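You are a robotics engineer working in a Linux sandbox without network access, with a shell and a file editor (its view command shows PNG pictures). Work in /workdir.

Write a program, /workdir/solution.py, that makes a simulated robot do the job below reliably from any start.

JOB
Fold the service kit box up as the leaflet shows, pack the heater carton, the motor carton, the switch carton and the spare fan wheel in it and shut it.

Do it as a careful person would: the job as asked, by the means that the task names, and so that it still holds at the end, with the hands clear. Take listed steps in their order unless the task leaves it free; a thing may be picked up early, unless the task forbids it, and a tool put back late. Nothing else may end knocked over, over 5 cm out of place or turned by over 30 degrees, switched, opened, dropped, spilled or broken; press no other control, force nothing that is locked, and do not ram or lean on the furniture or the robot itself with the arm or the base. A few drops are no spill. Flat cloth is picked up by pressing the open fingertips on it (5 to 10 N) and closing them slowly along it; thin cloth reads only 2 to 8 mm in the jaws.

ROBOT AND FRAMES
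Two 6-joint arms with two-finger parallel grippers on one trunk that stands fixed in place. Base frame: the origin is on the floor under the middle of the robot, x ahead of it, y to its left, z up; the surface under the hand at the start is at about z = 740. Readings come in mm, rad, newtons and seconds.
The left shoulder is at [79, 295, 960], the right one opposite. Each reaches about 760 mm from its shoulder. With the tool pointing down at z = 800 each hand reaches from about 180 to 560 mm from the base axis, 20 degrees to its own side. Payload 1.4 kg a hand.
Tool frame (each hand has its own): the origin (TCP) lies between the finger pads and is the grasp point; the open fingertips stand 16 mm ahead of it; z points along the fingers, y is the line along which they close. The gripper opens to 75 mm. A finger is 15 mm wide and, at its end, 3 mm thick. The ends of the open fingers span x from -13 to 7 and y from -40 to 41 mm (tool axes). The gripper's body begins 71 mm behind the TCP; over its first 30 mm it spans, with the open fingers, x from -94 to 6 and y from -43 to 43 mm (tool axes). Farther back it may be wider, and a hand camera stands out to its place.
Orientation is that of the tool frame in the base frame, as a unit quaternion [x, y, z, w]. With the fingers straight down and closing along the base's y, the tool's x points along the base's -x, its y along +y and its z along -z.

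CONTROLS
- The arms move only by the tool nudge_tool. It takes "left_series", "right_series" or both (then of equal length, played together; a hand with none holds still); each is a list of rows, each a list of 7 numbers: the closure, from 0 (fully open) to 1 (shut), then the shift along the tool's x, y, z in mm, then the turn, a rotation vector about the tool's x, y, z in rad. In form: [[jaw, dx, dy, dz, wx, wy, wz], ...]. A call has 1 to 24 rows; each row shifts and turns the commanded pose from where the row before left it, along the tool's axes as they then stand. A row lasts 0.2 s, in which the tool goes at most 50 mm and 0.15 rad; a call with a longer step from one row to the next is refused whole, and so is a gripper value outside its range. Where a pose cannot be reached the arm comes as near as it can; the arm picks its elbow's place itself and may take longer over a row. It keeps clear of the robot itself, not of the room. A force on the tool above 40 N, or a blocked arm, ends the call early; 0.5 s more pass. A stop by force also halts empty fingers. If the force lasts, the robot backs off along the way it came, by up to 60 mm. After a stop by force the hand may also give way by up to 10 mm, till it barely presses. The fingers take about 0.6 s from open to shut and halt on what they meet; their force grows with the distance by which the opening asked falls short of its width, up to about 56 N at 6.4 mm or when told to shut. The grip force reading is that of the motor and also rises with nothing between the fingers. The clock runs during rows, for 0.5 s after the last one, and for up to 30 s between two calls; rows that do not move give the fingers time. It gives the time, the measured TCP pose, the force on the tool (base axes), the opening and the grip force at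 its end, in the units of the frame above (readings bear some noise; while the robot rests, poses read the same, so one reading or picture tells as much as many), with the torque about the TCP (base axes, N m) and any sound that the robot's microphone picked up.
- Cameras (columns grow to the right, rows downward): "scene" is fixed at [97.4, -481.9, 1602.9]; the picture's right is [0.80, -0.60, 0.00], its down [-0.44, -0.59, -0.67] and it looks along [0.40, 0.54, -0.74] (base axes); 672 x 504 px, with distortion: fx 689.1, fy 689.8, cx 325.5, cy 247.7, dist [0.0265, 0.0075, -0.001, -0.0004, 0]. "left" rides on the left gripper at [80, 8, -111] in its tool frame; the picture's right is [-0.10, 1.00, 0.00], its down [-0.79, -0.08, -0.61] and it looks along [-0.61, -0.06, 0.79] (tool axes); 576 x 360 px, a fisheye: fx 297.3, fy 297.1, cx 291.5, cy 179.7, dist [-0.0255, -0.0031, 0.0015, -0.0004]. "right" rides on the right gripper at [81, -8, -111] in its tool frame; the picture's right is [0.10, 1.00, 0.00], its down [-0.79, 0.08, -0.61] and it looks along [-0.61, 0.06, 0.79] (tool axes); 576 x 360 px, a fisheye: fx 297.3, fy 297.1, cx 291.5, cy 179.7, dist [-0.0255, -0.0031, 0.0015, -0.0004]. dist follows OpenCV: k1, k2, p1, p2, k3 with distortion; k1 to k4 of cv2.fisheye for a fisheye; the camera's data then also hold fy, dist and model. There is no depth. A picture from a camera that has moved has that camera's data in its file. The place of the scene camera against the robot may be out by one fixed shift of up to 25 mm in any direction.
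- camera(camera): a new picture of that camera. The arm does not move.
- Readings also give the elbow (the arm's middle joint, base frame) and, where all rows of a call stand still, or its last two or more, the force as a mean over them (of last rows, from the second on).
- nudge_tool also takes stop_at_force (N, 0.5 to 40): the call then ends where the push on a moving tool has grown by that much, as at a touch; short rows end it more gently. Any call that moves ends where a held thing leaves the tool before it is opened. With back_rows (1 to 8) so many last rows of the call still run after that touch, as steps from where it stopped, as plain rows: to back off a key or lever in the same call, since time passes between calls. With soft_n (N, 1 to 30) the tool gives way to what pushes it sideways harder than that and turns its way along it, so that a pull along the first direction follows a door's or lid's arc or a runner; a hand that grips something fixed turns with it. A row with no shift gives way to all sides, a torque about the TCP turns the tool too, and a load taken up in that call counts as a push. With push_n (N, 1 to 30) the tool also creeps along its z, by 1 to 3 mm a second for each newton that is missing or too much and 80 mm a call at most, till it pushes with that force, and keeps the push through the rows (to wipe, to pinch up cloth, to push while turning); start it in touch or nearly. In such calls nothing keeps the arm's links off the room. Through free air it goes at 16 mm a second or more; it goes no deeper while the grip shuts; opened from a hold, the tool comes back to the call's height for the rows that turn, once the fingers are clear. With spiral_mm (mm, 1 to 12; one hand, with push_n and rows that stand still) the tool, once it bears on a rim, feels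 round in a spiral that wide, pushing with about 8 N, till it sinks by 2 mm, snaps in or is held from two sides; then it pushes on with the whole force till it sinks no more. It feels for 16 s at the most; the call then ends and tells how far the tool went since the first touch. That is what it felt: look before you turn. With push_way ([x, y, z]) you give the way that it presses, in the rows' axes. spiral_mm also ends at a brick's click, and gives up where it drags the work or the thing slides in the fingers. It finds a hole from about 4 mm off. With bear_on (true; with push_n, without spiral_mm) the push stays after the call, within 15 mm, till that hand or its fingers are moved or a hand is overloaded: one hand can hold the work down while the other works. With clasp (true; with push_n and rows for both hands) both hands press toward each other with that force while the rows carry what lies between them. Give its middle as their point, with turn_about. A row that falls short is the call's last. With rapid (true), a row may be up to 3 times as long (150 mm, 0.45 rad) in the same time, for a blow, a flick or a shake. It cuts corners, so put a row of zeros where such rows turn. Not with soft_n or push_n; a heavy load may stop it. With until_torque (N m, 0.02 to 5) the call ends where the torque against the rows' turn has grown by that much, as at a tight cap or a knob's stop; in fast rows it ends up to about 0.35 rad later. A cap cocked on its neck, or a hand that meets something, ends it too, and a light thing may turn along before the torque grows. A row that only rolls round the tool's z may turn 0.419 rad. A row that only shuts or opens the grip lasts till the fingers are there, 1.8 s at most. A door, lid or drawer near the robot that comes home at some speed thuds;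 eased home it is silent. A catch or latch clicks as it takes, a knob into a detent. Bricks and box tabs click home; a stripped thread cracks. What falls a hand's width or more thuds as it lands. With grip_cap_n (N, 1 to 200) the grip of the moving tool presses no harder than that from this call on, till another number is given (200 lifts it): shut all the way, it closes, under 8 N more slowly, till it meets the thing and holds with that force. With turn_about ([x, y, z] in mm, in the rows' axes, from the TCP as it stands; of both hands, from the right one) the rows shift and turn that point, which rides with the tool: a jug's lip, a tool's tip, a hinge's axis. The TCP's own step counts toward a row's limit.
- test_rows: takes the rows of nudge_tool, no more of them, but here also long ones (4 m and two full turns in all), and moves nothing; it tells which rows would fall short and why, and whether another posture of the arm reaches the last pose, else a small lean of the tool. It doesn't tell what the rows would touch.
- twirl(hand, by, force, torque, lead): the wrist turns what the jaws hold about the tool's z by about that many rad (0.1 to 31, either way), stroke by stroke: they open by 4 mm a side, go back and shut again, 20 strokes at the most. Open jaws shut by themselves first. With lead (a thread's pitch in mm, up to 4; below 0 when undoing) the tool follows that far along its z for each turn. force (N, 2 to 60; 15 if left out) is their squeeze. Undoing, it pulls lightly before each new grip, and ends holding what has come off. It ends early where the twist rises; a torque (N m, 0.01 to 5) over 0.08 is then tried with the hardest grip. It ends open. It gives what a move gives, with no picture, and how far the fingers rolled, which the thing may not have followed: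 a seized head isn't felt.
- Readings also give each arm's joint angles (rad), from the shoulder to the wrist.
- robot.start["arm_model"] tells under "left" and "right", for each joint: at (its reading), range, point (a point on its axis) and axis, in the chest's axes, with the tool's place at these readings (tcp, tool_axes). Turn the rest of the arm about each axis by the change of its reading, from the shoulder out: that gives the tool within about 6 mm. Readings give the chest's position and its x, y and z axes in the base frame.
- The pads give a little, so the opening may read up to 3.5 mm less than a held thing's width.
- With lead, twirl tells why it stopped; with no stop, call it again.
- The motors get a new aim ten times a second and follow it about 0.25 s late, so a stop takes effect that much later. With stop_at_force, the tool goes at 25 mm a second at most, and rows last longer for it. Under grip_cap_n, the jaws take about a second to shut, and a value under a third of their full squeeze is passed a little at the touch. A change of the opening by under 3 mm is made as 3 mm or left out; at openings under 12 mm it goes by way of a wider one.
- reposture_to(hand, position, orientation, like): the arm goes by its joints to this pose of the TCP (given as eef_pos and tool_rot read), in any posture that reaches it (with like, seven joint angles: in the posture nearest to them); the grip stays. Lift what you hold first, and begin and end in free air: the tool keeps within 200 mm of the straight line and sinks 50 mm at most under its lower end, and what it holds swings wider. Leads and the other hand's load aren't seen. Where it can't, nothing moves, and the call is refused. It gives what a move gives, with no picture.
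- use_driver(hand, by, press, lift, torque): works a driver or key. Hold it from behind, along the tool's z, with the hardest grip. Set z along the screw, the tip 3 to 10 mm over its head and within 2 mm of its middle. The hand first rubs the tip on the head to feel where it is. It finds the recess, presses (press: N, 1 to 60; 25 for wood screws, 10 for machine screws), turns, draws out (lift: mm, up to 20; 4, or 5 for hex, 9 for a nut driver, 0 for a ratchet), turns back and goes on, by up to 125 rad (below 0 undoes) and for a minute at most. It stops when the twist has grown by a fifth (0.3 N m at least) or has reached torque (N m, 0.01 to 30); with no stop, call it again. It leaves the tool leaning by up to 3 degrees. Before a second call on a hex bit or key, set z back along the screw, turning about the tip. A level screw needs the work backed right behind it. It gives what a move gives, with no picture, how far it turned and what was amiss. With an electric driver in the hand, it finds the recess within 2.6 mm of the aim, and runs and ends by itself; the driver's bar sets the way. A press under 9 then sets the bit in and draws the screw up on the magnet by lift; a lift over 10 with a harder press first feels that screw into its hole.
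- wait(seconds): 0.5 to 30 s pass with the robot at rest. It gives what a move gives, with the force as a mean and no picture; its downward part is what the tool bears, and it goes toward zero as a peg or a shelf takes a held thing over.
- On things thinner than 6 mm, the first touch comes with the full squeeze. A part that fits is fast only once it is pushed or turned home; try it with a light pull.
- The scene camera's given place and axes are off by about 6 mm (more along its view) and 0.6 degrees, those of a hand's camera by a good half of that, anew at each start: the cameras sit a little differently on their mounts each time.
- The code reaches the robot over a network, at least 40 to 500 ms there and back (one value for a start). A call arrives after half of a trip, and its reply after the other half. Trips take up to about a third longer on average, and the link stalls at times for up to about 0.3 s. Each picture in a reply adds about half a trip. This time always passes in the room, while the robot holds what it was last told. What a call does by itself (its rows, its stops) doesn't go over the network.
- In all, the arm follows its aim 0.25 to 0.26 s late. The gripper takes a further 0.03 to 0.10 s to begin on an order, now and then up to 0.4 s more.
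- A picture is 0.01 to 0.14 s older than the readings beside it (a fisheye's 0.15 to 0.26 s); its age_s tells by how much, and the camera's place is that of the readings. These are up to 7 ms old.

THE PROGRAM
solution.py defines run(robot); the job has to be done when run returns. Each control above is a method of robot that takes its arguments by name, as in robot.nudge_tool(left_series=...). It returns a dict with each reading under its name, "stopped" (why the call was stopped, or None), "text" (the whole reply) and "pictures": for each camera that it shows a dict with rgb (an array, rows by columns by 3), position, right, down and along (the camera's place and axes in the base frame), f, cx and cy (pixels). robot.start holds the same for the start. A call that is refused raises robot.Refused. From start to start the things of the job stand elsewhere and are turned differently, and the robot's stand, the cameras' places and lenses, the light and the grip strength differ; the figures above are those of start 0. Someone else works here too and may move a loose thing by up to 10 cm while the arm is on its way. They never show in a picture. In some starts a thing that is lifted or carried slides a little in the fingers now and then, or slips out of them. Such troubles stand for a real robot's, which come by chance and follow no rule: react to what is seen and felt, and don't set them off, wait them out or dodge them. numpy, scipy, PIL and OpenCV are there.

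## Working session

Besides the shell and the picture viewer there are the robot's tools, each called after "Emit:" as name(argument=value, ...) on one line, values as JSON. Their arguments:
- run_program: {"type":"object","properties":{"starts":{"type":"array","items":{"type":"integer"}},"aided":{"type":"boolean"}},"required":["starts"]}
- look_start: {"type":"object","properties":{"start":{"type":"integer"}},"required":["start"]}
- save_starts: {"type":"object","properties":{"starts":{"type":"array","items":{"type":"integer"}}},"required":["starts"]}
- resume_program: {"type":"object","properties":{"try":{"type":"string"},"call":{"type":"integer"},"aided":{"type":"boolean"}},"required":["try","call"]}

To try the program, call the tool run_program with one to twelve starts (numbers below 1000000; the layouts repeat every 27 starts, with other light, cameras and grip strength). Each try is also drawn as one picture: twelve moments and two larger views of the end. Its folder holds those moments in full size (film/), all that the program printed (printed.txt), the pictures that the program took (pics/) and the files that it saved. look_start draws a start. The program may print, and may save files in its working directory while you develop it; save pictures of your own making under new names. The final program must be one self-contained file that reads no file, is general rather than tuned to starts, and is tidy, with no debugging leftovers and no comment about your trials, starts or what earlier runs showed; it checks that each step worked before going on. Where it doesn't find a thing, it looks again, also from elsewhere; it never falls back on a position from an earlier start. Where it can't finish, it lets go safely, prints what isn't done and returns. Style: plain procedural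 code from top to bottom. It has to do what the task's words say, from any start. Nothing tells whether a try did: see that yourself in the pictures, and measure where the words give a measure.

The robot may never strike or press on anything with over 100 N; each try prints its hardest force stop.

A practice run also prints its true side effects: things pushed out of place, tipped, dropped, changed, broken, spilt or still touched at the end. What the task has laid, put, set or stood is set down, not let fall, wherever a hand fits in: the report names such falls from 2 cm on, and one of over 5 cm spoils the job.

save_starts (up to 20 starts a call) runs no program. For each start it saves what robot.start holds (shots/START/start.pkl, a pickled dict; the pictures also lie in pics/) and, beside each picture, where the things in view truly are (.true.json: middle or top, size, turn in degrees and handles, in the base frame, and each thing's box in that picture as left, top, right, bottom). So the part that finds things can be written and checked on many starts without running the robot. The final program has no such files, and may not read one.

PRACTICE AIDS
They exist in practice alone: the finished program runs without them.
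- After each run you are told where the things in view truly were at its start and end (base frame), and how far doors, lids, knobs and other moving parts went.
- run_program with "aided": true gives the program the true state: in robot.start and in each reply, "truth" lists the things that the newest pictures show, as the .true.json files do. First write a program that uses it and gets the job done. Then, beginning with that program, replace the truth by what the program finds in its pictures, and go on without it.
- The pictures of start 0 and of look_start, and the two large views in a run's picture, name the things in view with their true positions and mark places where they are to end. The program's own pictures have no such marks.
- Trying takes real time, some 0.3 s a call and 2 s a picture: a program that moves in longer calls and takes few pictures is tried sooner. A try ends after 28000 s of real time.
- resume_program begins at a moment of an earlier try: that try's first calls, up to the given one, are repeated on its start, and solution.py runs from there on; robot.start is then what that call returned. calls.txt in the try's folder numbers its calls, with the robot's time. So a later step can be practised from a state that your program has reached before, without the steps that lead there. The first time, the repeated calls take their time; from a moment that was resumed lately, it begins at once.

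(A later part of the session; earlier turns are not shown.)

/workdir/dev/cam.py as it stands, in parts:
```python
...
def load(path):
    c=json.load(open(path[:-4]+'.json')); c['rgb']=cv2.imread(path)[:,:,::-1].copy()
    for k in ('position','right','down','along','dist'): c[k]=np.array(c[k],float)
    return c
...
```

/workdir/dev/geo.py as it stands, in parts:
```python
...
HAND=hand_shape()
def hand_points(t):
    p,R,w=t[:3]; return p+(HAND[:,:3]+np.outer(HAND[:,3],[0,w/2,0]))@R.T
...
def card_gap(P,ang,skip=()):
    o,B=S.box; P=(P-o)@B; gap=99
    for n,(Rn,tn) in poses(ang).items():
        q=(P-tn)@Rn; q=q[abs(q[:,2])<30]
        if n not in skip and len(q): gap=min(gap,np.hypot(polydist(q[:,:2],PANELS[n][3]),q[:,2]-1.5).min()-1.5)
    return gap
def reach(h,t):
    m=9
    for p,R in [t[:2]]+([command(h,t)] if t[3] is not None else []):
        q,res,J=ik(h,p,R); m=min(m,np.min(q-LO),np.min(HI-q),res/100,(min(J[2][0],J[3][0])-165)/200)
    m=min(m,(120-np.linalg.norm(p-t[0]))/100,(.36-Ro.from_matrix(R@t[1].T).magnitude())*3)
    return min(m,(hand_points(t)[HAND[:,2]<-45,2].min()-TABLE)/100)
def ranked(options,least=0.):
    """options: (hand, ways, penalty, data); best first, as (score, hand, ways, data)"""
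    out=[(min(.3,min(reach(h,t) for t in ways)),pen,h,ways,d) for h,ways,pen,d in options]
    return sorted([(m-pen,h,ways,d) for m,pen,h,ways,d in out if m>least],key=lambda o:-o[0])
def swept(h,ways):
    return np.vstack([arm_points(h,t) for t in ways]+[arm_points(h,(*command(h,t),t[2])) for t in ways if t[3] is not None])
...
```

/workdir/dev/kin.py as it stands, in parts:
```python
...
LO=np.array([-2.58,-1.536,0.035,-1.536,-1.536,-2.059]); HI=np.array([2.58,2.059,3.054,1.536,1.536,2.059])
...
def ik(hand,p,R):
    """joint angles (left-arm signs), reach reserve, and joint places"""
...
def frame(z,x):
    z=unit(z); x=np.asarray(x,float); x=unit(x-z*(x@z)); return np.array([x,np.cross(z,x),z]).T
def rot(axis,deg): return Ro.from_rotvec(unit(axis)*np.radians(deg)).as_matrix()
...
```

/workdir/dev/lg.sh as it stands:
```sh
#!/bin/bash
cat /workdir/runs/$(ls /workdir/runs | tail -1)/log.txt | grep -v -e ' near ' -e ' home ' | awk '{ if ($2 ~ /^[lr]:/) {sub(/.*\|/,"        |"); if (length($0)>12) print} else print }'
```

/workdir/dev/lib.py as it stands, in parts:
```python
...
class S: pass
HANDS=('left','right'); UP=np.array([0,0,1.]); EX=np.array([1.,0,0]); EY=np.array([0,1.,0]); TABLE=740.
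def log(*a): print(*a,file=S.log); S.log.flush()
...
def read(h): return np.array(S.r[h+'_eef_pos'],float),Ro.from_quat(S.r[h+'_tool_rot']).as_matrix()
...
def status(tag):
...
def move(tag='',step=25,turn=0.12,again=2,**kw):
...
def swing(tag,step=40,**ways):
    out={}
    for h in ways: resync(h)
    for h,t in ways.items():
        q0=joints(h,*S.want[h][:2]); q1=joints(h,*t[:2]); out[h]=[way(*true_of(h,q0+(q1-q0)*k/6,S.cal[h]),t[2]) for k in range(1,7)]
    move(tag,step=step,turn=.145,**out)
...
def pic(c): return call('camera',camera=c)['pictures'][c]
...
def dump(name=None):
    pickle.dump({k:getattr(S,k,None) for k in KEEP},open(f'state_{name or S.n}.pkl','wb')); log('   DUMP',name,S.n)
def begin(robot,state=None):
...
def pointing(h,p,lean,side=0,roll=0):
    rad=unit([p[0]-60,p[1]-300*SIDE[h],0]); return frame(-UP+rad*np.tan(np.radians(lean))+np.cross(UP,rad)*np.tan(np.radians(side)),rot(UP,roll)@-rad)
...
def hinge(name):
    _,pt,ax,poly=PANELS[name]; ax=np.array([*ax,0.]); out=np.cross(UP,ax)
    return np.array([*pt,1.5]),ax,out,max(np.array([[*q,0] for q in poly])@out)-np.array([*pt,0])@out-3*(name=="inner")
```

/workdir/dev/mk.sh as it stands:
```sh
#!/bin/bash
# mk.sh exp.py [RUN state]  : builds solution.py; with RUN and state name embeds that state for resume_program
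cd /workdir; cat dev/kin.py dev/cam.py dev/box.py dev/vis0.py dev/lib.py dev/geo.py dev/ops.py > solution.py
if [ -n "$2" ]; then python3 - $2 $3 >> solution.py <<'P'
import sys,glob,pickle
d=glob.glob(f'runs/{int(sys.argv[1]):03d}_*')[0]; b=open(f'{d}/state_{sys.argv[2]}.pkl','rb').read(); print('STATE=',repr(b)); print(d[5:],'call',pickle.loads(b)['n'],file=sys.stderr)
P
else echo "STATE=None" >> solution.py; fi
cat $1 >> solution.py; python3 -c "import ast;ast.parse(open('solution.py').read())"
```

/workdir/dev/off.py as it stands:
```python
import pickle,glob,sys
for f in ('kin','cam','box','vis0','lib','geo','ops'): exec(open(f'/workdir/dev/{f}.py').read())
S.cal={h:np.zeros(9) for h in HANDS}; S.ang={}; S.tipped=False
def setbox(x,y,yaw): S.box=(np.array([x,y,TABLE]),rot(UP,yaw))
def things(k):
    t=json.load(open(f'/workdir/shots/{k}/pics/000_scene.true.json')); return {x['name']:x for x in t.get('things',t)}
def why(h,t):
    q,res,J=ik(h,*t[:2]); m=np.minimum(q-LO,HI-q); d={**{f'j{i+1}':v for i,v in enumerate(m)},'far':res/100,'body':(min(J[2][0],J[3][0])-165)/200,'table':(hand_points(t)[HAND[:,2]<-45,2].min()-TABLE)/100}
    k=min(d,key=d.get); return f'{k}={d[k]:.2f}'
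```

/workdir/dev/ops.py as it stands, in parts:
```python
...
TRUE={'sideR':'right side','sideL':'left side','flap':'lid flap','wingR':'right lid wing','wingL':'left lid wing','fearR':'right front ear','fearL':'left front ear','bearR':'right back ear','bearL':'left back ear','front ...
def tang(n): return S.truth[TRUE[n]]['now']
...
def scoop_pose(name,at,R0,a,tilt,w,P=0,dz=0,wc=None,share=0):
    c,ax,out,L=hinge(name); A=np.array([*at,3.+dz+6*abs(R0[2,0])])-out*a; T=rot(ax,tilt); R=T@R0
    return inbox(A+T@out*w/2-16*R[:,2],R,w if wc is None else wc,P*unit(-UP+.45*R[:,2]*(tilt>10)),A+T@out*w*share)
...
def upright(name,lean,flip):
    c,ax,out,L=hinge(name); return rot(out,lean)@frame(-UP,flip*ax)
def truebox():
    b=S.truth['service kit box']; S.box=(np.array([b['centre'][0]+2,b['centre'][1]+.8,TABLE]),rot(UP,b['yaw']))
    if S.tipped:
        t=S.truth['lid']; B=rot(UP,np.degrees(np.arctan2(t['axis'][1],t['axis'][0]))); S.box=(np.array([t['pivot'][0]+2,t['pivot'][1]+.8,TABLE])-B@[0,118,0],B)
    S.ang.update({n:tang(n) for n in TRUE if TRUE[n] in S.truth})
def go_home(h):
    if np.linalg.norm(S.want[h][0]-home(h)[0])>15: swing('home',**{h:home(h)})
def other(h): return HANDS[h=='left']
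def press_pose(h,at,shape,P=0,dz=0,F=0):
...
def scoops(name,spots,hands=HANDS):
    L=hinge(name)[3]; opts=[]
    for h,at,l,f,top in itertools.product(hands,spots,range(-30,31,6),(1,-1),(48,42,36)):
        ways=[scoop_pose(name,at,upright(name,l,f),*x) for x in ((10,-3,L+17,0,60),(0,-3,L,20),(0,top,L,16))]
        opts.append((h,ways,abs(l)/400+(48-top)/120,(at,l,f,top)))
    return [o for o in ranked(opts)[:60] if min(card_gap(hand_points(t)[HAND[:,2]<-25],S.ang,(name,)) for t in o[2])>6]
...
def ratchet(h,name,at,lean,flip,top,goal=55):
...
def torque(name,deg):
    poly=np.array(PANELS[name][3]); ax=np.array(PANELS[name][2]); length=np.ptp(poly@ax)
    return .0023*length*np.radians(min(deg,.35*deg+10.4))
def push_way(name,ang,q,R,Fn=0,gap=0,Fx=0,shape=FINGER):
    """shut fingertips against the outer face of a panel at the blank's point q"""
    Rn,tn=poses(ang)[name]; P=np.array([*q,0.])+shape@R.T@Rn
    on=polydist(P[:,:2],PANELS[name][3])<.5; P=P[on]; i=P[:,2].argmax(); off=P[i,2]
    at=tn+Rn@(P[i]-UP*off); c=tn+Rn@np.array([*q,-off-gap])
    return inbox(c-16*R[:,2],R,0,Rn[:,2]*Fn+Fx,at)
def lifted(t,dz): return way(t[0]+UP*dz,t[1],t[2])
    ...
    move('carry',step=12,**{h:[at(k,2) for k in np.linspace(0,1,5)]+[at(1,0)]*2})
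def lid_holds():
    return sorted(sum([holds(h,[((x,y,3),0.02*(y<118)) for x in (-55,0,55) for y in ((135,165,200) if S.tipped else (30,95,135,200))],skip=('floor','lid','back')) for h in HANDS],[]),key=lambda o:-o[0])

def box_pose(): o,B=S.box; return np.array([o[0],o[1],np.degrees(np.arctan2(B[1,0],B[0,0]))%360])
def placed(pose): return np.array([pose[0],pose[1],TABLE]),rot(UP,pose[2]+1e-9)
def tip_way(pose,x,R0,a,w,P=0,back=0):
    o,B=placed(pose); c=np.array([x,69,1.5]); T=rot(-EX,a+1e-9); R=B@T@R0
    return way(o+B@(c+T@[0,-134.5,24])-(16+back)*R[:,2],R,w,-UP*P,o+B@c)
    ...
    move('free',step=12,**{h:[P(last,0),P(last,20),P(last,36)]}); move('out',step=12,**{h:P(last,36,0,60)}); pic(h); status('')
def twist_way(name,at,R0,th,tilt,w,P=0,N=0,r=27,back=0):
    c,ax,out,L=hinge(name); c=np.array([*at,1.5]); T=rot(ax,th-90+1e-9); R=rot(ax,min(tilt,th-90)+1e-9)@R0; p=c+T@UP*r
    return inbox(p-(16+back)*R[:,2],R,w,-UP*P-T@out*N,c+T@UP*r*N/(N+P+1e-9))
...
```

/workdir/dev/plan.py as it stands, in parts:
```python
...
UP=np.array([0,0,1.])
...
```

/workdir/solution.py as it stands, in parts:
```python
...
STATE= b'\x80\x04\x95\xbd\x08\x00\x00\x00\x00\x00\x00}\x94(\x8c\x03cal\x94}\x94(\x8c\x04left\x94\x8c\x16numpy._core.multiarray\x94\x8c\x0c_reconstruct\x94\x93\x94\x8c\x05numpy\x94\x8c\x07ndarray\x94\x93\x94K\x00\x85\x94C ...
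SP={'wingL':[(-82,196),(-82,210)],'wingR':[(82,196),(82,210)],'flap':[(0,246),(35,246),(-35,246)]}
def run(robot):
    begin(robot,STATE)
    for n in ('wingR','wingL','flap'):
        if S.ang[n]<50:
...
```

```bash
cd /workdir; dev/lg.sh | grep -v -e ' over ' -e ' up ' -e ' down ' -e ' hold ' -e '| err' | cut -c1-150
```

```text
twist wingR 0.10297278619215114 right 36
#385 resync r:[99,209,81] e[1,0,-1] F[1,1,0] o48 g0 | 377 41 775 y-179 t29 
#388 grip r:[90,210,27] e[0,0,0] F[0,-1,1] o3 g21 | 378 40 775 y-180 t29 rlw=73
#389 twist r:[72,211,27] e[0,1,0] F[4,1,3] o3 g20 | 377 43 777 y-178 t30 rlw=108
#391 twist r:[58,210,22] e[-7,0,-1] F[5,2,5] o3 g21 | 381 44 780 y-177 t31 rlw=123
#393 twist r:[55,210,20] e[-5,0,4] F[9,1,12] o3 g22 | 382 44 780 y-177 t31 rlw=126
#395 twist r:[52,210,17] e[-3,-1,10] F[1,0,21] o4 g20 |  rlw=132
#397 back r:[76,210,25] e[0,0,-3] F[-2,-1,-1] o30 g0 | 384 48 769 y-178 t23 rlw=78 bwl=28
#398 out r:[61,219,82] e[1,0,-3] F[1,0,-1] o30 g0 | 378 45 744 y-172 t2 rlw=75
   DUMP wingR 399
```

```bash
cd /workdir
cat > /tmp/a.py <<'E'
exec(open('/workdir/dev/off.py').read())
S.log=sys.stdout; S.tipped=True; S.ang={'back':35,'sideR':89,'sideL':89,'fearR':90,'fearL':90,'bearR':82,'bearL':82,'front':90,'top':85,'inner':95}
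def tw(name,at,t=60):
    best=(-9,)
    for h,l,f in itertools.product(HANDS,range(-24,25,12),(1,-1)):
        P=lambda th,*a,**k:twist_way(name,at,upright(name,l,f),th,t,*a,**k)
        m=min(reach(h,w) for w in [P(80,40,back=60),P(80,40),P(90+t,3,4)])
        if m>best[0]: best=(round(m,2),h[0],l)
    return best
for yaw in (180,210,240,270,150,120,90):
  for lx,ly in ((400,-130),(470,-130),(540,-130),(400,0),(470,0),(540,0),(330,0)):
    c=np.array([lx,ly,0])-rot(UP,yaw)@[0,182,0]; setbox(c[0],c[1],yaw)
    r=[tw('wingL',(-82,200)),tw('wingR',(82,200)),tw('flap',(0,246),50)]
    if min(r[0][0],r[1][0])>-0.03: print(yaw,'lid',lx,ly,'floor',c[:2].round(),*[f'{a:.2f}{b}{c}' for a,b,c in r])
E
python3 /tmp/a.py
```

```text
210 lid 400 0 floor [309. 158.] 0.14l-24 0.14l24 0.36r12
210 lid 330 0 floor [239. 158.] 0.17l-12 0.17l12 0.38r12
240 lid 400 0 floor [242.  91.] 0.14l-24 0.17l12 0.33r24
240 lid 470 0 floor [312.  91.] 0.14l-24 0.14l24 0.23r24
240 lid 330 0 floor [172.  91.] 0.17l-12 0.17l12 0.35r12
270 lid 400 -130 floor [ 218. -130.] 0.17r-12 0.14r24 0.33r24
270 lid 470 -130 floor [ 288. -130.] 0.14r-24 0.14r24 0.03r24
270 lid 400 0 floor [218.   0.] 0.08r-24 0.08l24 0.15r24
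270 lid 330 0 floor [148.   0.] 0.14r-24 0.14l24 0.20l-12
150 lid 400 -130 floor [491.  28.] 0.18r0 0.14r-24 0.07r24
150 lid 400 0 floor [491. 158.] 0.17r12 0.14r-24 0.38l12
150 lid 470 0 floor [561. 158.] 0.14r24 -0.02r-24 0.33l24
150 lid 330 0 floor [421. 158.] 0.19r0 0.17r-12 0.38l12
120 lid 400 -130 floor [558. -39.] 0.19r0 0.19r0 0.16l24
120 lid 470 -130 floor [628. -39.] 0.17r12 0.17r-12 -0.46l24
120 lid 540 -130 floor [698. -39.] 0.14r24 0.14r-24 -0.83l24
120 lid 400 0 floor [558.  91.] 0.17r12 0.17r-12 0.33l24
120 lid 470 0 floor [628.  91.] 0.14r24 0.17r-12 0.00l24
120 lid 540 0 floor [698.  91.] 0.14r24 0.14r-24 -0.63l24
120 lid 330 0 floor [488.  91.] 0.17r12 0.19r0 0.29l12
90 lid 400 -130 floor [ 582. -130.] 0.16r12 0.19r0 0.02r-24
90 lid 470 -130 floor [ 652. -130.] 0.14r24 0.17r-12 -0.51r-24
90 lid 540 -130 floor [ 722. -130.] 0.14r24 0.14r-24 -0.75r-24
90 lid 400 0 floor [582.  -0.] 0.14l24 0.14r-24 -0.17r-24
90 lid 330 0 floor [512.  -0.] 0.17l12 0.17r-12 0.17l24
```

```bash
cd /workdir
cat > /tmp/a.py <<'E'
exec(open('/workdir/dev/off.py').read())
S.log=sys.stdout; S.tipped=True; S.ang={'back':30,'sideR':89,'sideL':89,'fearR':90,'fearL':90,'bearR':82,'bearL':82,'front':90,'top':85,'inner':95}
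def work(name,at,t):
    o=[]; L=40
    for h,l,f in itertools.product(['right'],range(-24,25,12),(1,-1)):
        R0=upright(name,l,f); P=lambda th,*a,**k:twist_way(name,at,R0,th,t,*a,**k)
        o.append((h,[P(80,40,back=60),P(80,40),P(90+t,3,4)]+[scoop_pose(name,at,R0,*x) for x in ((0,-3,L,20),(0,42,L,16))],0,l))
    return ranked(o,-1)
for yaw in (195,180,165,150,135,120):
  for lx,ly in ((400,-180),(400,-130),(400,-60),(400,0),(350,-130),(350,-60),(350,0),(450,-60)):
    c=np.array([lx,ly,0])-rot(UP,yaw)@[0,182,0]; setbox(c[0],c[1],yaw); pose=box_pose()
    H=ranked([('left',[tip_way(pose,x,upright('inner',l,f),a,9,6) for a in (0,30)],0,(x,l,f)) for x in (-55,0,55) for l in range(-36,37,12) for f in (1,-1)],-1)
    W=[work('wingL',(-82,200),60),work('wingR',(82,200),60),work('flap',(0,246),48)]
    best=None
    for k in H[:8]:
        T=cKDTree(swept('left',k[2][1:])); r=[]
        for w in W:
            r.append(max([(min(o[0],(T.query(swept('right',o[2]))[0].min()-28)/100),o[0]) for o in w[:3]]))
        s=min(k[0],*[x[0] for x in r[:2]])
        if best is None or s>best[0]: best=(s,k[0],k[3],r)
    if best[0]>-.02: print(yaw,'lid',lx,ly,'floor',c[:2].round(),round(best[1],2),best[2],*[f'{a:.2f}/{b:.2f}' for a,b in best[3]])
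E
python3 /tmp/a.py
```

```text
165 lid 350 -130 floor [397.  46.] 0.3 (-55, -36, -1) 0.17/0.17 0.09/0.09 -0.24/0.02
165 lid 350 -60 floor [397. 116.] 0.3 (-55, -36, -1) 0.17/0.17 0.11/0.11 -0.08/-0.00
165 lid 350 0 floor [397. 176.] 0.3 (-55, -36, -1) 0.17/0.17 0.13/0.13 -0.08/-0.04
150 lid 400 -180 floor [491. -22.] 0.3 (-55, -36, -1) 0.17/0.17 0.14/0.14 -0.23/-0.14
150 lid 400 -130 floor [491.  28.] 0.3 (-55, -36, -1) 0.17/0.17 0.14/0.14 -0.14/0.04
150 lid 400 -60 floor [491.  98.] 0.3 (-55, -36, -1) 0.17/0.17 0.14/0.14 -0.15/-0.12
150 lid 400 0 floor [491. 158.] 0.3 (-55, -36, -1) 0.17/0.17 0.14/0.14 -0.51/-0.51
150 lid 350 -130 floor [441.  28.] 0.3 (-55, -36, -1) 0.17/0.17 0.17/0.17 -0.23/0.03
150 lid 350 -60 floor [441.  98.] 0.3 (-55, -36, -1) 0.17/0.17 0.17/0.17 -0.13/-0.01
150 lid 350 0 floor [441. 158.] 0.3 (-55, -36, -1) 0.17/0.17 0.17/0.17 -0.37/-0.37
150 lid 450 -60 floor [541.  98.] 0.3 (-55, -36, -1) 0.14/0.14 0.14/0.14 -0.35/-0.35
135 lid 400 -180 floor [529. -51.] 0.3 (0, -36, -1) 0.17/0.17 0.17/0.17 -0.22/0.12
135 lid 400 -130 floor [529.  -1.] 0.3 (0, -36, -1) 0.17/0.17 0.17/0.17 -0.19/-0.06
135 lid 400 -60 floor [529.  69.] 0.3 (-55, -36, -1) 0.17/0.17 0.17/0.17 -0.55/-0.55
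135 lid 400 0 floor [529. 129.] 0.3 (-55, -36, -1) 0.17/0.17 0.17/0.17 -0.58/-0.58
135 lid 350 -130 floor [479.  -1.] 0.3 (-55, -36, -1) 0.17/0.17 0.17/0.17 -0.17/0.05
135 lid 350 -60 floor [479.  69.] 0.3 (-55, -36, -1) 0.17/0.17 0.17/0.17 -0.23/-0.23
135 lid 350 0 floor [479. 129.] 0.3 (-55, -36, -1) 0.17/0.17 0.17/0.17 -0.58/-0.58
135 lid 450 -60 floor [579.  69.] 0.3 (0, -36, -1) 0.17/0.17 0.17/0.17 -0.54/-0.54
120 lid 400 -180 floor [558. -89.] 0.23 (55, -36, -1) 0.17/0.17 0.17/0.17 -0.21/-0.08
120 lid 400 -130 floor [558. -39.] 0.3 (55, -36, -1) 0.17/0.17 0.17/0.17 -0.28/-0.28
120 lid 400 -60 floor [558.  31.] 0.3 (55, -36, -1) 0.17/0.17 0.17/0.17 -0.57/-0.57
120 lid 400 0 floor [558.  91.] 0.3 (55, -36, -1) 0.17/0.17 0.17/0.17 -0.55/-0.55
120 lid 350 -130 floor [508. -39.] 0.3 (0, -36, -1) 0.17/0.17 0.17/0.17 -0.09/-0.09
120 lid 350 -60 floor [508.  31.] 0.3 (0, -36, -1) 0.17/0.17 0.17/0.17 -0.17/-0.17
120 lid 350 0 floor [508.  91.] 0.3 (55, -36, -1) 0.17/0.17 0.17/0.17 -0.32/-0.32
120 lid 450 -60 floor [608.  31.] 0.11 (55, -36, -1) 0.17/0.17 0.17/0.17 -0.58/-0.58
```

```bash
cd /workdir
python3 - <<'E'
s=open('dev/ops.py').read()
a=s.index('def twist_way'); b=s.index('def lid_holds') if False else len(s)
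s=s[:a]+'''def iron_ways(name,at,side,roll,far=178,most=32):
    c,ax,out,L=hinge(name); f=S.ang[name]
    def P(th,k=0,gap=0):
        R=rot(ax,np.interp(th,[70,110,150],[-5,most/3,most])+1e-9)@rot(out,side+1e-9)@rot(UP,roll+1e-9)@frame(-UP,out)
        r=np.interp(th,[70,150,178],[15,17,23]); N=torque(name,th)*1000/np.interp(th,[140,165],[L,r])*min(1,(th-f)/(th-.6*(th-14)))
        return push_way(name,{**S.ang,name:th},(np.array([*at,0])+out*r)[:2],R,N*k,gap)
    first=P(f,0,12); last=P(95,0,14)
    return [lifted(first,65),first],[P(th,1) for th in np.linspace(f,far,9)],[P(155,.5),P(135,.3,1),P(115,.1,4),last,lifted(last,60)]
def iron_options(name,spots,hands=HANDS):
    opts=[]
    for h,at,side,roll,most in itertools.product(hands,spots,(-20,-10,0,10,20),(-30,0,30),(32,24)):
        a,b,d=iron_ways(name,at,side,roll,most=most); opts.append((h,[a[0],b[0],b[5],b[-1]],abs(side)/200+abs(roll)/300+(32-most)/150,(at,side,roll,178,most)))
    return [o for o in ranked(opts)[:40] if min(card_gap(hand_points(t),S.ang,(name,'lid')) for t in o[2])>5 and min(hand_points(t)[HAND[:,2]<-45,2].min() for t in o[2])>TABLE+8]
def iron(h,name,*shape):
    a,b,d=iron_ways(name,*shape); S.show=HANDS
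    swing('over',**{h:a[0]}); move('down',step=15,**{h:a[1]}); S.show=(h,)
    for part in (b[:3],b[3:5],b[5:7],b[7:]+b[-1:]): move('iron',step=8,turn=.08,**{h:part}); pic(h); status('')
    move('back',step=12,**{h:d}); pic(h); truebox(); status('')
def tray_grip(h,x,R0,a):
    P=lambda *k:tip_way(box_pose(),x,R0,a,*k); S.show=(h,)
    swing('over',**{h:P(36,0,60)}); move('down',step=12,**{h:P(36)}); move('grip',grip_cap_n=22,**{h:[P(0)]*6})
def tray_move(h,x,R0,start,end,P=0):
    (p0,a0),(p1,a1)=start,end; S.show=(h,)
    move('tip',step=12,turn=.09,**{h:[tip_way(p0+(p1-p0)*k,x,R0,a0+(a1-a0)*k,0,3) for k in np.linspace(0,1,5)[1:]]+[tip_way(p1,x,R0,a1,0,P)]*2}); S.box=placed(p1); S.ang['back']=a1
def tray_free(h,x,R0,a):
    P=lambda *k:tip_way(box_pose(),x,R0,a,*k)
    move('free',step=12,**{h:[P(0),P(20),P(36)]}); move('out',step=12,**{h:P(36,0,60)})
'''
open('dev/ops.py','w').write(s)
E
cat > /tmp/a.py <<'E'
exec(open('/workdir/dev/off.py').read())
S.log=sys.stdout; S.tipped=True; S.ang={'back':30,'sideR':89,'sideL':89,'fearR':90,'fearL':90,'bearR':82,'bearL':82,'front':90,'top':85,'inner':95,'wingL':68,'wingR':68,'flap':68}
SP={'wingL':[(-82,196)],'wingR':[(82,196)],'flap':[(0,246)]}
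for pose in ((440,30,150),(400,45,165),(400,45,180),(400,60,200),(480,0,135),(380,90,215)):
    setbox(*pose); pose=box_pose()
    H=ranked([('left',[tip_way(pose,x,upright('inner',l,f),a,9,10) for a in (0,30)],0,(x,l,f)) for x in (-55,0,55) for l in range(-36,37,12) for f in (1,-1)],-1)
    print(pose,[(round(k[0],2),k[3]) for k in H[:4]])
    for n in SP:
        W=iron_options(n,SP[n],['right'])
        if W: print('   ',n,round(W[0][0],2),W[0][3],[round(cKDTree(swept('left',k[2][1:])).query(swept('right',W[0][2]))[0].min()) for k in H[:4]])
E
python3 /tmp/a.py
```

```text
[440.  30. 150.] [(0.3, (-55, -36, -1)), (0.3, (-55, -24, -1)), (0.3, (0, -36, -1)), (0.3, (0, -24, -1))]
    wingL 0.15 ((-82, 196), 0, -30, 178, 32) [43, 34, 53, 46]
    wingR 0.3 ((82, 196), 0, 0, 178, 32) [62, 50, 65, 63]
    flap 0.3 ((0, 246), 0, 0, 178, 32) [1, 4, 3, 3]
[400.  45. 165.] [(0.3, (-55, -24, -1)), (0.3, (0, -24, -1)), (0.3, (0, -12, -1)), (0.3, (55, -24, -1))]
    wingL -0.04 ((-82, 196), -10, -30, 178, 32) [27, 18, 29, 30]
    wingR 0.3 ((82, 196), 0, 0, 178, 32) [54, 67, 55, 61]
    flap 0.3 ((0, 246), 0, 0, 178, 32) [2, 3, 1, 6]
[400.  45. 180.] [(0.3, (-55, -24, -1)), (0.3, (0, -24, -1)), (0.3, (55, -24, -1)), (np.float64(0.29), (55, -12, -1))]
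    wingR 0.25 ((82, 196), 0, 0, 178, 24) [54, 67, 60, 66]
    flap 0.3 ((0, 246), 0, 0, 178, 32) [4, 2, 9, 5]
[400.  60. 200.] [(np.float64(0.19), (0, -24, -1)), (np.float64(0.19), (55, -24, -1)), (np.float64(0.17), (55, -24, 1)), (np.float64(0.16), (-55, -24, -1))]
    wingR -0.14 ((82, 196), 0, -30, 178, 24) [46, 38, 55, 73]
    flap 0.3 ((0, 246), 0, 0, 178, 32) [3, 5, 8, 3]
[480.   0. 135.] [(0.3, (-55, -36, -1)), (0.3, (0, -36, -1)), (0.3, (0, -24, -1)), (0.3, (55, -36, -1))]
    wingL 0.15 ((-82, 196), 0, -30, 178, 32) [42, 44, 41, 59]
    wingR 0.3 ((82, 196), 0, 0, 178, 32) [58, 60, 59, 66]
    flap 0.25 ((0, 246), 0, 0, 178, 24) [4, 7, 5, 12]
[380.  90. 215.] [(np.float64(0.21), (0, -24, 1)), (0.17, (0, -36, 1)), (0.16, (0, -36, -1)), (np.float64(0.14), (-55, -24, -1))]
    flap 0.18 ((0, 246), 0, 0, 178, 32) [4, 6, 3, 5]
```

```bash
cd /workdir; cat > dev/e1.py <<'E'
SP={'wingL':[(-82,196)],'wingR':[(82,196)],'flap':[(0,246),(35,246),(-35,246)]}
def run(robot):
    begin(robot,STATE); go_home('right'); F='left'; x=0; R0=upright('inner',-34,-1); A=np.array([440,30,150.]); Bp=np.array([400,40,178.])
    tray_grip(F,x,R0,29); tray_move(F,x,R0,(box_pose(),29),(A,32),10); pic('scene'); truebox(); status(''); log(box_pose()); dump('held')
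    for n in ('wingR','wingL'):
        o=iron_options(n,SP[n],['right'])[0]; log('iron',n,o[0],o[3]); iron(o[1],n,*o[3]); log(box_pose()); dump(n)
    go_home('right'); tray_move(F,x,R0,(box_pose(),32),(Bp,32),6); pic('scene'); truebox()
    n='flap'; o=scoops(n,SP[n],['right'])[0]; log(n,o[1],o[3]); ratchet(o[1],n,*o[3]); go_home('right'); dump('flap')
    tray_move(F,x,R0,(box_pose(),32),(Bp,0),0); tray_free(F,x,R0,0); go_home(F); S.tipped=False; pic('scene'); truebox(); status(''); dump('open')
E
dev/mk.sh dev/e1.py 51 wingR_up
```

```text
051_start5 call 384
```

Emit:
resume_program(try="051_start5", call=384, aided=true)

```text
start 5: the program crashed; ended at 843 s after 8 calls; force stops 0; side effects: svc box front is still touched; svc box inner is still touched; picture: runs/053_start5/film.png
truly, at the start (base frame, mm): service kit box middle [423.0, 6.0, 741.0], turned 172.0 degrees; heater carton middle [442.0, 275.0, 753.0], turned 2.0 degrees; service kit box inside top [422.0, 4.0, 743.0], turned 172.0 degrees; motor carton middle [692.0, 149.0, 753.0], turned -20.0 degrees; switch carton middle [465.0, -357.0, 751.0], turned -180.0 degrees; spare fan wheel middle [513.0, -282.0, 748.0], turned -163.0 degrees; service kit box right side middle [312.0, 20.0, 741.0], turned to 0.0 degrees (shut 90.0, open 0.0); service kit box right front ear middle [325.0, 114.0, 741.0], turned to -0.0 degrees (shut 90.0, open 0.0); service kit box right lid wing middle [299.0, -165.0, 741.0], turned to 0.0 degrees (shut 90.0, open 0.0); service kit box right back ear middle [300.0, -72.0, 741.0], turned to 0.0 degrees (shut 90.0, open 0.0); service kit box lid middle [399.0, -175.0, 741.0], turned to -0.0 degrees (shut 90.0, open 0.0); service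 kit box back wall middle [410.0, -87.0, 741.0], turned to -0.0 degrees (shut 90.0, open 0.0); service kit box front wall middle [435.0, 99.0, 741.0], turned to -0.0 degrees (shut 90.0, open 0.0); service kit box wall top middle [439.0, 126.0, 741.0], turned to -0.0 degrees (shut 90.0, open 0.0); service kit box lid flap middle [388.0, -258.0, 741.0], turned to 0.0 degrees (shut 90.0, open 0.0); service kit box inner wall middle [442.0, 153.0, 741.0], turned to -0.0 degrees (shut 90.0, open 0.0)
truly, at the end (base frame, mm): service kit box middle [431.0, 23.0, 777.0], turned 151.0 degrees; heater carton middle [446.0, 262.0, 753.0], turned 4.0 degrees; service kit box inside top [430.0, 21.0, 777.0], turned 151.0 degrees; motor carton middle [692.0, 149.0, 753.0], turned -20.0 degrees; switch carton middle [465.0, -357.0, 751.0], turned -180.0 degrees; spare fan wheel middle [513.0, -282.0, 748.0], turned -163.0 degrees; service kit box inner wall middle [451.0, 58.0, 831.0], turned to 106.7 degrees (shut 90.0, open 0.0); service kit box wall top middle [446.0, 50.0, 853.0], turned to 73.5 degrees (shut 90.0, open 0.0); service kit box front wall middle [454.0, 64.0, 833.0], turned to 90.5 degrees (shut 90.0, open 0.0); service kit box right front ear middle [402.0, 90.0, 832.0], turned to 90.0 degrees (shut 90.0, open 0.0); service kit box right side middle [349.0, 55.0, 798.0], turned to 88.5 degrees (shut 90.0, open 0.0); service kit box left side middle [500.0, -31.0, 798.0], turned to 88.5 degrees (shut 90.0, open 0.0); service kit box right back ear middle [343.0, -11.0, 763.0], turned to 82.7 degrees (shut 90.0, open 0.0); service kit box left back ear middle [447.0, -69.0, 763.0], turned to 82.7 degrees (shut 90.0, open 0.0); service kit box back wall middle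 [389.0, -50.0, 742.0], turned to 31.3 degrees (shut 90.0, open 0.0); service kit box lid flap middle [305.0, -200.0, 753.0], turned to 0.5 degrees (shut 90.0, open 0.0)
truly, parts that move: service kit box right side turns from 90 (shut) to 0 (open) degrees: 0 at the start, 0 to 88.6 on the way, 88.5 at the end; service kit box right front ear turns from 90 (shut) to 0 (open) degrees: -0 at the start, -0 to 90 on the way, 90 at the end; service kit box right lid wing turns from 90 (shut) to 0 (open) degrees: 0 at the start, 0 to 65.8 on the way, 65.8 at the end; service kit box right back ear turns from 90 (shut) to 0 (open) degrees: 0 at the start, 0 to 82.7 on the way, 82.7 at the end; service kit box lid turns from 90 (shut) to 0 (open) degrees: -0 at the start, -0 to 3.2 on the way, 3.2 at the end; service kit box back wall turns from 90 (shut) to 0 (open) degrees: -0 at the start, -0 to 31.3 on the way, 31.3 at the end; service kit box front wall turns from 90 (shut) to 0 (open) degrees: -0 at the start, -0 to 90.5 on the way, 90.5 at the end; service kit box wall top turns from 90 (shut) to 0 (open) degrees: -0 at the start, -0 to 73.9 on the way, 73.5 at the end
Traceback (most recent call last):
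  File "solution.py", line 611, in run
    tray_grip(F,x,R0,29); tray_move(F,x,R0,(box_pose(),29),(A,32),10); pic('scene'); truebox(); status(''); log(box_pose()); dump('held')
                                                                                     ~~~~~~~^^
  File "solution.py", line 388, in truebox
    t=S.truth['lid']; B=rot(UP,np.degrees(np.arctan2(t['axis'][1],t['axis'][0]))); S.box=(np.array([t['pivot'][0]+2,t['pivot'][1]+.8,TABLE])-B@[0,118,0],B)
      ~~~~~~~^^^^^^^
KeyError: 'lid'
```

```bash
cd /workdir; dev/lg.sh | grep -v -e ' over ' -e ' up ' -e ' down ' -e ' hold ' -e '| err' | cut -c1-150
```

```text
#385 resync l:[73,-282,174] e[0,0,0] F[0,0,0] o75 g0 r:[99,210,82] e[0,1,-1] F[3,2,0] o48 g0 | 377 41 775 y-179 t29 
#387 resync l:[73,-282,174] e[0,0,0] F[0,0,1] o75 g0 |  
#390 grip l:[0,-37,87] e[0,0,0] F[-1,2,0] o9 g35 | 377 39 774 y-179 t28 iwl=106 l=3
#391 tip l:[-75,-13,89] e[3,-5,-5] F[1,0,9] o9 g36 | 431 23 777 y151 t31 fwl=90 bwl=31
```

```bash
cd /workdir; python3 - <<'E'
s=open('dev/ops.py').read()
a=s.index('def truebox'); b=s.index('def go_home')
s=s[:a]+'''def truebox():
    b=S.truth.get('service kit box')
    if b and not S.tipped: S.box=(np.array([b['centre'][0]+2,b['centre'][1]+.8,TABLE]),rot(UP,b['yaw']))
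    for n,y in (('back wall',69),('lid',118)):
        if S.tipped and n in S.truth:
            t=S.truth[n]; B=rot(UP,np.degrees(np.arctan2(t['axis'][1],t['axis'][0]))); S.box=(np.array([t['pivot'][0]+2,t['pivot'][1]+.8,TABLE])-B@[0,y,0],B)
    S.ang.update({n:tang(n) for n in TRUE if TRUE[n] in S.truth})
'''+s[b:]
open('dev/ops.py','w').write(s)
E
dev/mk.sh dev/e1.py 51 wingR_up
```

```text
051_start5 call 384
```

Emit:
resume_program(try="051_start5", call=384, aided=true)

```text
start 5: the program crashed; ended at 848 s after 10 calls; force stops 0; side effects: svc box front is still touched; svc box inner is still touched; picture: runs/054_start5/film.png
truly, at the start (base frame, mm): service kit box middle [423.0, 6.0, 741.0], turned 172.0 degrees; heater carton middle [442.0, 275.0, 753.0], turned 2.0 degrees; service kit box inside top [422.0, 4.0, 743.0], turned 172.0 degrees; motor carton middle [692.0, 149.0, 753.0], turned -20.0 degrees; switch carton middle [465.0, -357.0, 751.0], turned -180.0 degrees; spare fan wheel middle [513.0, -282.0, 748.0], turned -163.0 degrees; service kit box right side middle [312.0, 20.0, 741.0], turned to 0.0 degrees (shut 90.0, open 0.0); service kit box right front ear middle [325.0, 114.0, 741.0], turned to -0.0 degrees (shut 90.0, open 0.0); service kit box right lid wing middle [299.0, -165.0, 741.0], turned to 0.0 degrees (shut 90.0, open 0.0); service kit box right back ear middle [300.0, -72.0, 741.0], turned to 0.0 degrees (shut 90.0, open 0.0); service kit box lid middle [399.0, -175.0, 741.0], turned to -0.0 degrees (shut 90.0, open 0.0); service kit box back wall middle [410.0, -87.0, 741.0], turned to -0.0 degrees (shut 90.0, open 0.0); service kit box front wall middle [435.0, 99.0, 741.0], turned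 to -0.0 degrees (shut 90.0, open 0.0); service kit box wall top middle [439.0, 126.0, 741.0], turned to -0.0 degrees (shut 90.0, open 0.0); service kit box lid flap middle [388.0, -258.0, 741.0], turned to 0.0 degrees (shut 90.0, open 0.0); service kit box inner wall middle [442.0, 153.0, 741.0], turned to -0.0 degrees (shut 90.0, open 0.0)
truly, at the end (base frame, mm): service kit box middle [430.0, 22.0, 776.0], turned 150.0 degrees; heater carton middle [446.0, 262.0, 753.0], turned 4.0 degrees; service kit box inside top [429.0, 20.0, 777.0], turned 150.0 degrees; motor carton middle [692.0, 149.0, 753.0], turned -20.0 degrees; switch carton middle [465.0, -357.0, 751.0], turned -180.0 degrees; spare fan wheel middle [513.0, -282.0, 748.0], turned -163.0 degrees; service kit box inner wall middle [450.0, 57.0, 831.0], turned to 106.5 degrees (shut 90.0, open 0.0); service kit box wall top middle [446.0, 49.0, 852.0], turned to 73.7 degrees (shut 90.0, open 0.0); service kit box front wall middle [454.0, 63.0, 832.0], turned to 90.5 degrees (shut 90.0, open 0.0); service kit box right front ear middle [402.0, 89.0, 831.0], turned to 90.0 degrees (shut 90.0, open 0.0); service kit box right lid wing middle [266.0, -85.0, 764.0], turned to 65.8 degrees (shut 90.0, open 0.0); service kit box right side middle [349.0, 54.0, 797.0], turned to 88.5 degrees (shut 90.0, open 0.0); service kit box left side middle [500.0, -32.0, 797.0], turned to 88.5 degrees (shut 90.0, open 0.0); service kit box right back ear middle [342.0, -12.0, 763.0], turned to 82.6 degrees (shut 90.0, open 0.0); service kit box lid middle [345.0, -128.0, 747.0], turned to 3.4 degrees (shut 90.0, open 0.0); service kit box left back ear middle [446.0, -71.0, 763.0], turned to 82.6 degrees (shut 90.0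, open 0.0)
truly, parts that move: service kit box right side turns from 90 (shut) to 0 (open) degrees: 0 at the start, 0 to 88.6 on the way, 88.5 at the end; service kit box right front ear turns from 90 (shut) to 0 (open) degrees: -0 at the start, -0 to 90 on the way, 90 at the end; service kit box right lid wing turns from 90 (shut) to 0 (open) degrees: 0 at the start, 0 to 65.8 on the way, 65.8 at the end; service kit box right back ear turns from 90 (shut) to 0 (open) degrees: 0 at the start, 0 to 82.6 on the way, 82.6 at the end; service kit box lid turns from 90 (shut) to 0 (open) degrees: -0 at the start, -0 to 3.4 on the way, 3.4 at the end; service kit box back wall turns from 90 (shut) to 0 (open) degrees: -0 at the start, -0 to 31 on the way, 31 at the end; service kit box front wall turns from 90 (shut) to 0 (open) degrees: -0 at the start, -0 to 90.5 on the way, 90.5 at the end; service kit box wall top turns from 90 (shut) to 0 (open) degrees: -0 at the start, -0 to 73.9 on the way, 73.7 at the end
Traceback (most recent call last):
  File "solution.py", line 615, in run
    o=iron_options(n,SP[n],['right'])[0]; log('iron',n,o[0],o[3]); iron(o[1],n,*o[3]); log(box_pose()); dump(n)
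                                                                   ~~~~^^^^^^^^^^^^^^
  File "solution.py", line 597, in iron
    swing('over',**{h:a[0]}); move('down',step=15,**{h:a[1]}); S.show=(h,)
                              ~~~~^^^^^^^^^^^^^^^^^^^^^^^^^^^
  File "solution.py", line 227, in move
    if not again or not r['stopped']: dump(); raise RuntimeError('stopped')
                                              ^^^^^^^^^^^^^^^^^^^^^^^^^^^^^
RuntimeError: stopped
```

```bash
cd /workdir; dev/lg.sh | grep -v -e ' over ' -e ' up ' -e ' down ' -e ' hold ' -e '| err' -e resync | cut -c1-150
```

```text
#390 grip l:[0,-37,87] e[0,0,0] F[-1,2,0] o9 g35 | 377 39 774 y-179 t28 iwl=106 l=3
#391 tip l:[-75,-11,88] e[3,-4,-5] F[1,0,7] o9 g36 | 430 22 776 y150 t30 fwl=90 bwl=31
[437.38158743  30.62396213 150.11347306]
   DUMP held 392
iron wingR 0.3 ((82, 196), 0, 0, 178, 32)
      >> right hand out of reach, approached as far as the arm can: row 5 (row 5: the arm would meet the robot's body; short by 13.0 mm and 0.0 rad)
   DUMP None 394
```

```bash
cd /workdir; cat > dev/e2.py <<'E'
import re
def run(robot):
    begin(robot,STATE); h='right'; p0,R0=S.cmd[h]; out=[]
    for y in (-330,-250,-170,-90,-10,70):
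      for z in (760,860):
        for lean,side,roll in ((0,0,0),(0,0,80),(0,0,-80),(30,0,0),(30,0,80),(10,35,0),(10,-35,0)):
            p=np.array([400,y,z]); R=pointing(h,[250,y,z],lean,side,roll); rows=[[0,*(R0.T@(p-p0)),*Ro.from_matrix(R0.T@R).as_rotvec()]]+[[0,*(R.T@[-15,0,0]),0,0,0]]*22
            r=robot.test_rows(right_series=[[float(x) for x in w] for w in rows]); out.append((p,R,r['text']))
    pickle.dump(out,open('probe.pkl','wb'))
E
dev/mk.sh dev/e2.py 17 flat
```

```text
017_start5 call 31
```

Emit:
resume_program(try="017_start5", call=31)

```text
start 5: the program ran to its end; ended at 66 s after 84 calls; force stops 0; side effects: none; picture: runs/055_start5/film.png
truly, at the start (base frame, mm): service kit box middle [423.0, 6.0, 741.0], turned 172.0 degrees; heater carton middle [442.0, 275.0, 753.0], turned 2.0 degrees; service kit box inside top [422.0, 4.0, 743.0], turned 172.0 degrees; motor carton middle [692.0, 149.0, 753.0], turned -20.0 degrees; switch carton middle [465.0, -357.0, 751.0], turned -180.0 degrees; spare fan wheel middle [513.0, -282.0, 748.0], turned -163.0 degrees; service kit box right side middle [312.0, 20.0, 741.0], turned to 0.0 degrees (shut 90.0, open 0.0); service kit box right front ear middle [325.0, 114.0, 741.0], turned to -0.0 degrees (shut 90.0, open 0.0); service kit box right lid wing middle [299.0, -165.0, 741.0], turned to 0.0 degrees (shut 90.0, open 0.0); service kit box right back ear middle [300.0, -72.0, 741.0], turned to 0.0 degrees (shut 90.0, open 0.0); service kit box lid middle [399.0, -175.0, 741.0], turned to -0.0 degrees (shut 90.0, open 0.0); service kit box back wall middle [410.0, -87.0, 741.0], turned to -0.0 degrees (shut 90.0, open 0.0); service kit box front wall middle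 [435.0, 99.0, 741.0], turned to -0.0 degrees (shut 90.0, open 0.0); service kit box wall top middle [439.0, 126.0, 741.0], turned to -0.0 degrees (shut 90.0, open 0.0); service kit box lid flap middle [388.0, -258.0, 741.0], turned to 0.0 degrees (shut 90.0, open 0.0); service kit box inner wall middle [442.0, 153.0, 741.0], turned to -0.0 degrees (shut 90.0, open 0.0)
truly, at the end (base frame, mm): service kit box middle [411.0, 39.0, 742.0], turned 177.0 degrees; heater carton middle [442.0, 275.0, 753.0], turned 2.0 degrees; service kit box inside top [411.0, 38.0, 743.0], turned 177.0 degrees; motor carton middle [692.0, 149.0, 753.0], turned -20.0 degrees; switch carton middle [465.0, -357.0, 751.0], turned -180.0 degrees; spare fan wheel middle [513.0, -282.0, 748.0], turned -163.0 degrees; service kit box front wall middle [415.0, 133.0, 742.0], turned to 0.0 degrees (shut 90.0, open 0.0); service kit box wall top middle [417.0, 161.0, 742.0], turned to -0.0 degrees (shut 90.0, open 0.0); service kit box right front ear middle [304.0, 139.0, 742.0], turned to 0.0 degrees (shut 90.0, open 0.0); service kit box inner wall middle [418.0, 188.0, 742.0], turned to -0.0 degrees (shut 90.0, open 0.0); service kit box right side middle [300.0, 44.0, 742.0], turned to 0.0 degrees (shut 90.0, open 0.0); service kit box left front ear middle [526.0, 129.0, 742.0], turned to 0.0 degrees (shut 90.0, open 0.0); service kit box left side middle [522.0, 34.0, 742.0], turned to 0.0 degrees (shut 90.0, open 0.0); service kit box back wall middle [407.0, -54.0, 742.0], turned to -0.0 degrees (shut 90.0, open 0.0); service kit box right back ear middle [296.0, -49.0, 742.0], turned to 0.0 degrees (shut 90.0, open 0.0); service kit box left back ear middle [517.0, -59.0, 742.0],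 turned to 0.0 degrees (shut 90.0, open 0.0)
truly, parts that move: service kit box right side turns from 90 (shut) to 0 (open) degrees: 0 at the start, 0 to 0 on the way, 0 at the end; service kit box right front ear turns from 90 (shut) to 0 (open) degrees: -0 at the start, -0 to -0 on the way, 0 at the end; service kit box right lid wing turns from 90 (shut) to 0 (open) degrees: 0 at the start, 0 to 0 on the way, 0 at the end; service kit box right back ear turns from 90 (shut) to 0 (open) degrees: 0 at the start, 0 to 0 on the way, 0 at the end; service kit box lid turns from 90 (shut) to 0 (open) degrees: -0 at the start, -0 to -0 on the way, 0 at the end; service kit box back wall turns from 90 (shut) to 0 (open) degrees: -0 at the start, -0 to -0 on the way, -0 at the end; service kit box front wall turns from 90 (shut) to 0 (open) degrees: -0 at the start, -0 to -0 on the way, 0 at the end; service kit box wall top turns from 90 (shut) to 0 (open) degrees: -0 at the start, -0 to -0 on the way, -0 at the end
```

```bash
cd /workdir; python3 -c "
import pickle
o=pickle.load(open('runs/055_start5/probe.pkl','rb'))
print(o[22][2][:900]); print(o[1][2][:500])"
```

```text
right hand would fall short: row 15, 16, 17, 18, 19, 20, 21, 22, 23 (row 15: the arm would meet the robot's body; short by 17.0 mm and 0.0 rad; no clear posture reaches the last pose from here)
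right hand would fall short: row 13, 14, 15, 16, 17, 18, 19, 20, 21, 22, 23 (row 13: the arm would meet the robot's body; short by 7.0 mm and 0.0 rad; no clear posture reaches the last pose from here)
```

```bash
cd /workdir; cat > /tmp/a.py <<'E'
exec(open('/workdir/dev/off.py').read())
import re
o=pickle.load(open('runs/055_start5/probe.pkl','rb')); D=[]
for i,(p,R,t) in enumerate(o):
    m=re.search(r'\(row (\d+): ([^;]*); short by ([\d.]+)',t)
    if not m: print(i,'none'); continue
    x=400-15*(int(m[1])-1)+float(m[3]); q=np.array([x,p[1],p[2]]); P=hand_points((q,R,75)); J=ik('right',q,R)[2]
    j=P[:,0].argmin(); D.append((q,R,m[2]))
    if i%7==0: print('\n',p[1:],end=' ')
    print(f"{x:.0f}{'B' if 'body' in m[2] else '-'}{np.round(P[j]).astype(int).tolist()}".replace(' ',''),end=' ')
pickle.dump(D,open('/tmp/D.pkl','wb'))
E
python3 /tmp/a.py
```

```text
 [-330  760] 204B[93,-339,901] 227B[167,-315,810] 227B[165,-326,810] 313B[147,-330,828] 263-[141,-415,861] 291B[151,-402,847] 273B[155,-261,877] 
 [-330  860] 222B[111,-339,1001] 207B[147,-315,910] 207B[145,-326,910] 266B[100,-330,928] 219B[97,-415,961] 186B[46,-402,947] 225B[107,-261,977] 
 [-250  760] 200B[89,-252,901] 234B[173,-260,810] 223B[154,-163,901] 310B[145,-267,828] 264-[133,-223,916] 264B[154,-307,844] 294B[148,-193,847] 
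 [-250  860] 218B[107,-252,1001] 207B[146,-260,910] 205B[136,-163,1001] 262B[97,-267,928] 221B[90,-223,1016] 207B[97,-307,944] 192B[46,-193,947] 
 [-170  760] 205B[101,-210,901] 259B[178,-103,831] 212B[118,-111,901] 289B[139,-241,828] 284B[152,-188,916] 227B[142,-261,844] 297B[140,-165,847] 
 [-170  860] 194B[90,-210,1001] 209B[128,-103,931] 199B[105,-111,1001] 221B[71,-241,928] 229B[97,-188,1016] 187B[102,-261,944] 209B[52,-165,947] 
 [-90 760] 216B[124,-153,901] 270B[176,-44,831] 202B[97,-55,901] 264B[135,-194,828] 289B[162,-118,924] 199B[138,-198,844] 425-[271,-122,847] 
 [-90 860] 200B[108,-153,1001] 206B[112,-44,931] 192B[87,-55,1001] 199B[70,-194,928] 230B[103,-118,1024] 152B[91,-198,944] 218B[64,-122,947] 
 [-10 760] 413-[332,-86,901] 471-[371,21,831] 339-[230,9,901] 245B[133,-133,828] 290B[164,-20,832] 195B[151,-126,844] 503-[356,-66,847] 
 [-10 860] 415-[334,-86,1001] 462-[362,21,931] 187B[78,9,1001] 202B[90,-133,928] 227B[101,-20,932] 150B[106,-126,944] 472-[325,-66,947] 
 [ 70 760] 509-[437,-14,901] 546-[443,90,831] 457-[346,77,901] 453-[355,-64,828] 447-[323,47,832] 433-[394,87,770] 550-[410,-1,847] 
 [ 70 860] 511-[439,-14,1001] 548-[445,90,931] 433-[322,77,1001] 458-[360,-64,928] 431-[307,47,932] 455-[416,87,870] 547-[407,-1,947] 
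```

```bash
cd /workdir
python3 - <<'E'
s=open('dev/geo.py').read()
s=s.replace("m=min(m,np.min(q-LO),np.min(HI-q),res/100,(min(J[2][0],J[3][0])-165)/200)","P=hand_points((p,R,40)); m=min(m,np.min(q-LO),np.min(HI-q),res/100,(min(J[2][0],J[3][0])-165)/200,np.min(P[:,0]+25*(HAND[:,0]>55)-np.interp(P[:,2],[850,930],[178,150]))/150)")
open('dev/geo.py','w').write(s)
E
cat > /tmp/a.py <<'E'
exec(open('/workdir/dev/off.py').read())
S.log=sys.stdout; S.tipped=True; S.ang={'back':30,'sideR':89,'sideL':89,'fearR':90,'fearL':90,'bearR':82,'bearL':82,'front':90,'top':85,'inner':95,'wingL':68,'wingR':68,'flap':68}
SP={'wingL':[(-82,196)],'wingR':[(82,196)],'flap':[(0,246)]}
for pose in ((437,30,150),(480,30,150),(500,0,150),(500,0,135),(530,-30,135)):
    setbox(*pose); pose=box_pose()
    H=ranked([('left',[tip_way(pose,x,upright('inner',l,f),a,9,10) for a in (0,30)],0,(x,l,f)) for x in (0,) for l in (-34,) for f in (-1,)],-1)
    print(pose,[(round(k[0],2),k[3]) for k in H[:4]])
    for n in ('wingL','wingR'):
        W=iron_options(n,SP[n],['right'])
        if W: print('   ',n,round(W[0][0],2),W[0][3],[round(cKDTree(swept('left',k[2][1:])).query(swept('right',W[0][2]))[0].min()) for k in H[:4]])
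E
python3 /tmp/a.py
```

```text
[437.  30. 150.] [(0.3, (0, -34, -1))]
    wingL 0.15 ((-82, 196), 0, -30, 178, 32) [55]
    wingR -0.12 ((82, 196), 20, -30, 178, 32) [13]
[480.  30. 150.] [(0.3, (0, -34, -1))]
    wingL 0.14 ((-82, 196), 0, -30, 178, 32) [50]
    wingR 0.13 ((82, 196), 0, -30, 178, 32) [28]
[500.   0. 150.] [(0.3, (0, -34, -1))]
    wingL 0.06 ((-82, 196), 0, -30, 178, 32) [47]
    wingR 0.17 ((82, 196), 10, 0, 178, 32) [31]
[500.   0. 135.] [(0.3, (0, -34, -1))]
    wingL 0.15 ((-82, 196), 0, -30, 178, 32) [44]
    wingR 0.16 ((82, 196), 10, 0, 178, 32) [28]
[530. -30. 135.] [(0.3, (0, -34, -1))]
    wingL 0.15 ((-82, 196), 0, -30, 178, 32) [40]
    wingR 0.3 ((82, 196), 0, 0, 178, 32) [56]
```

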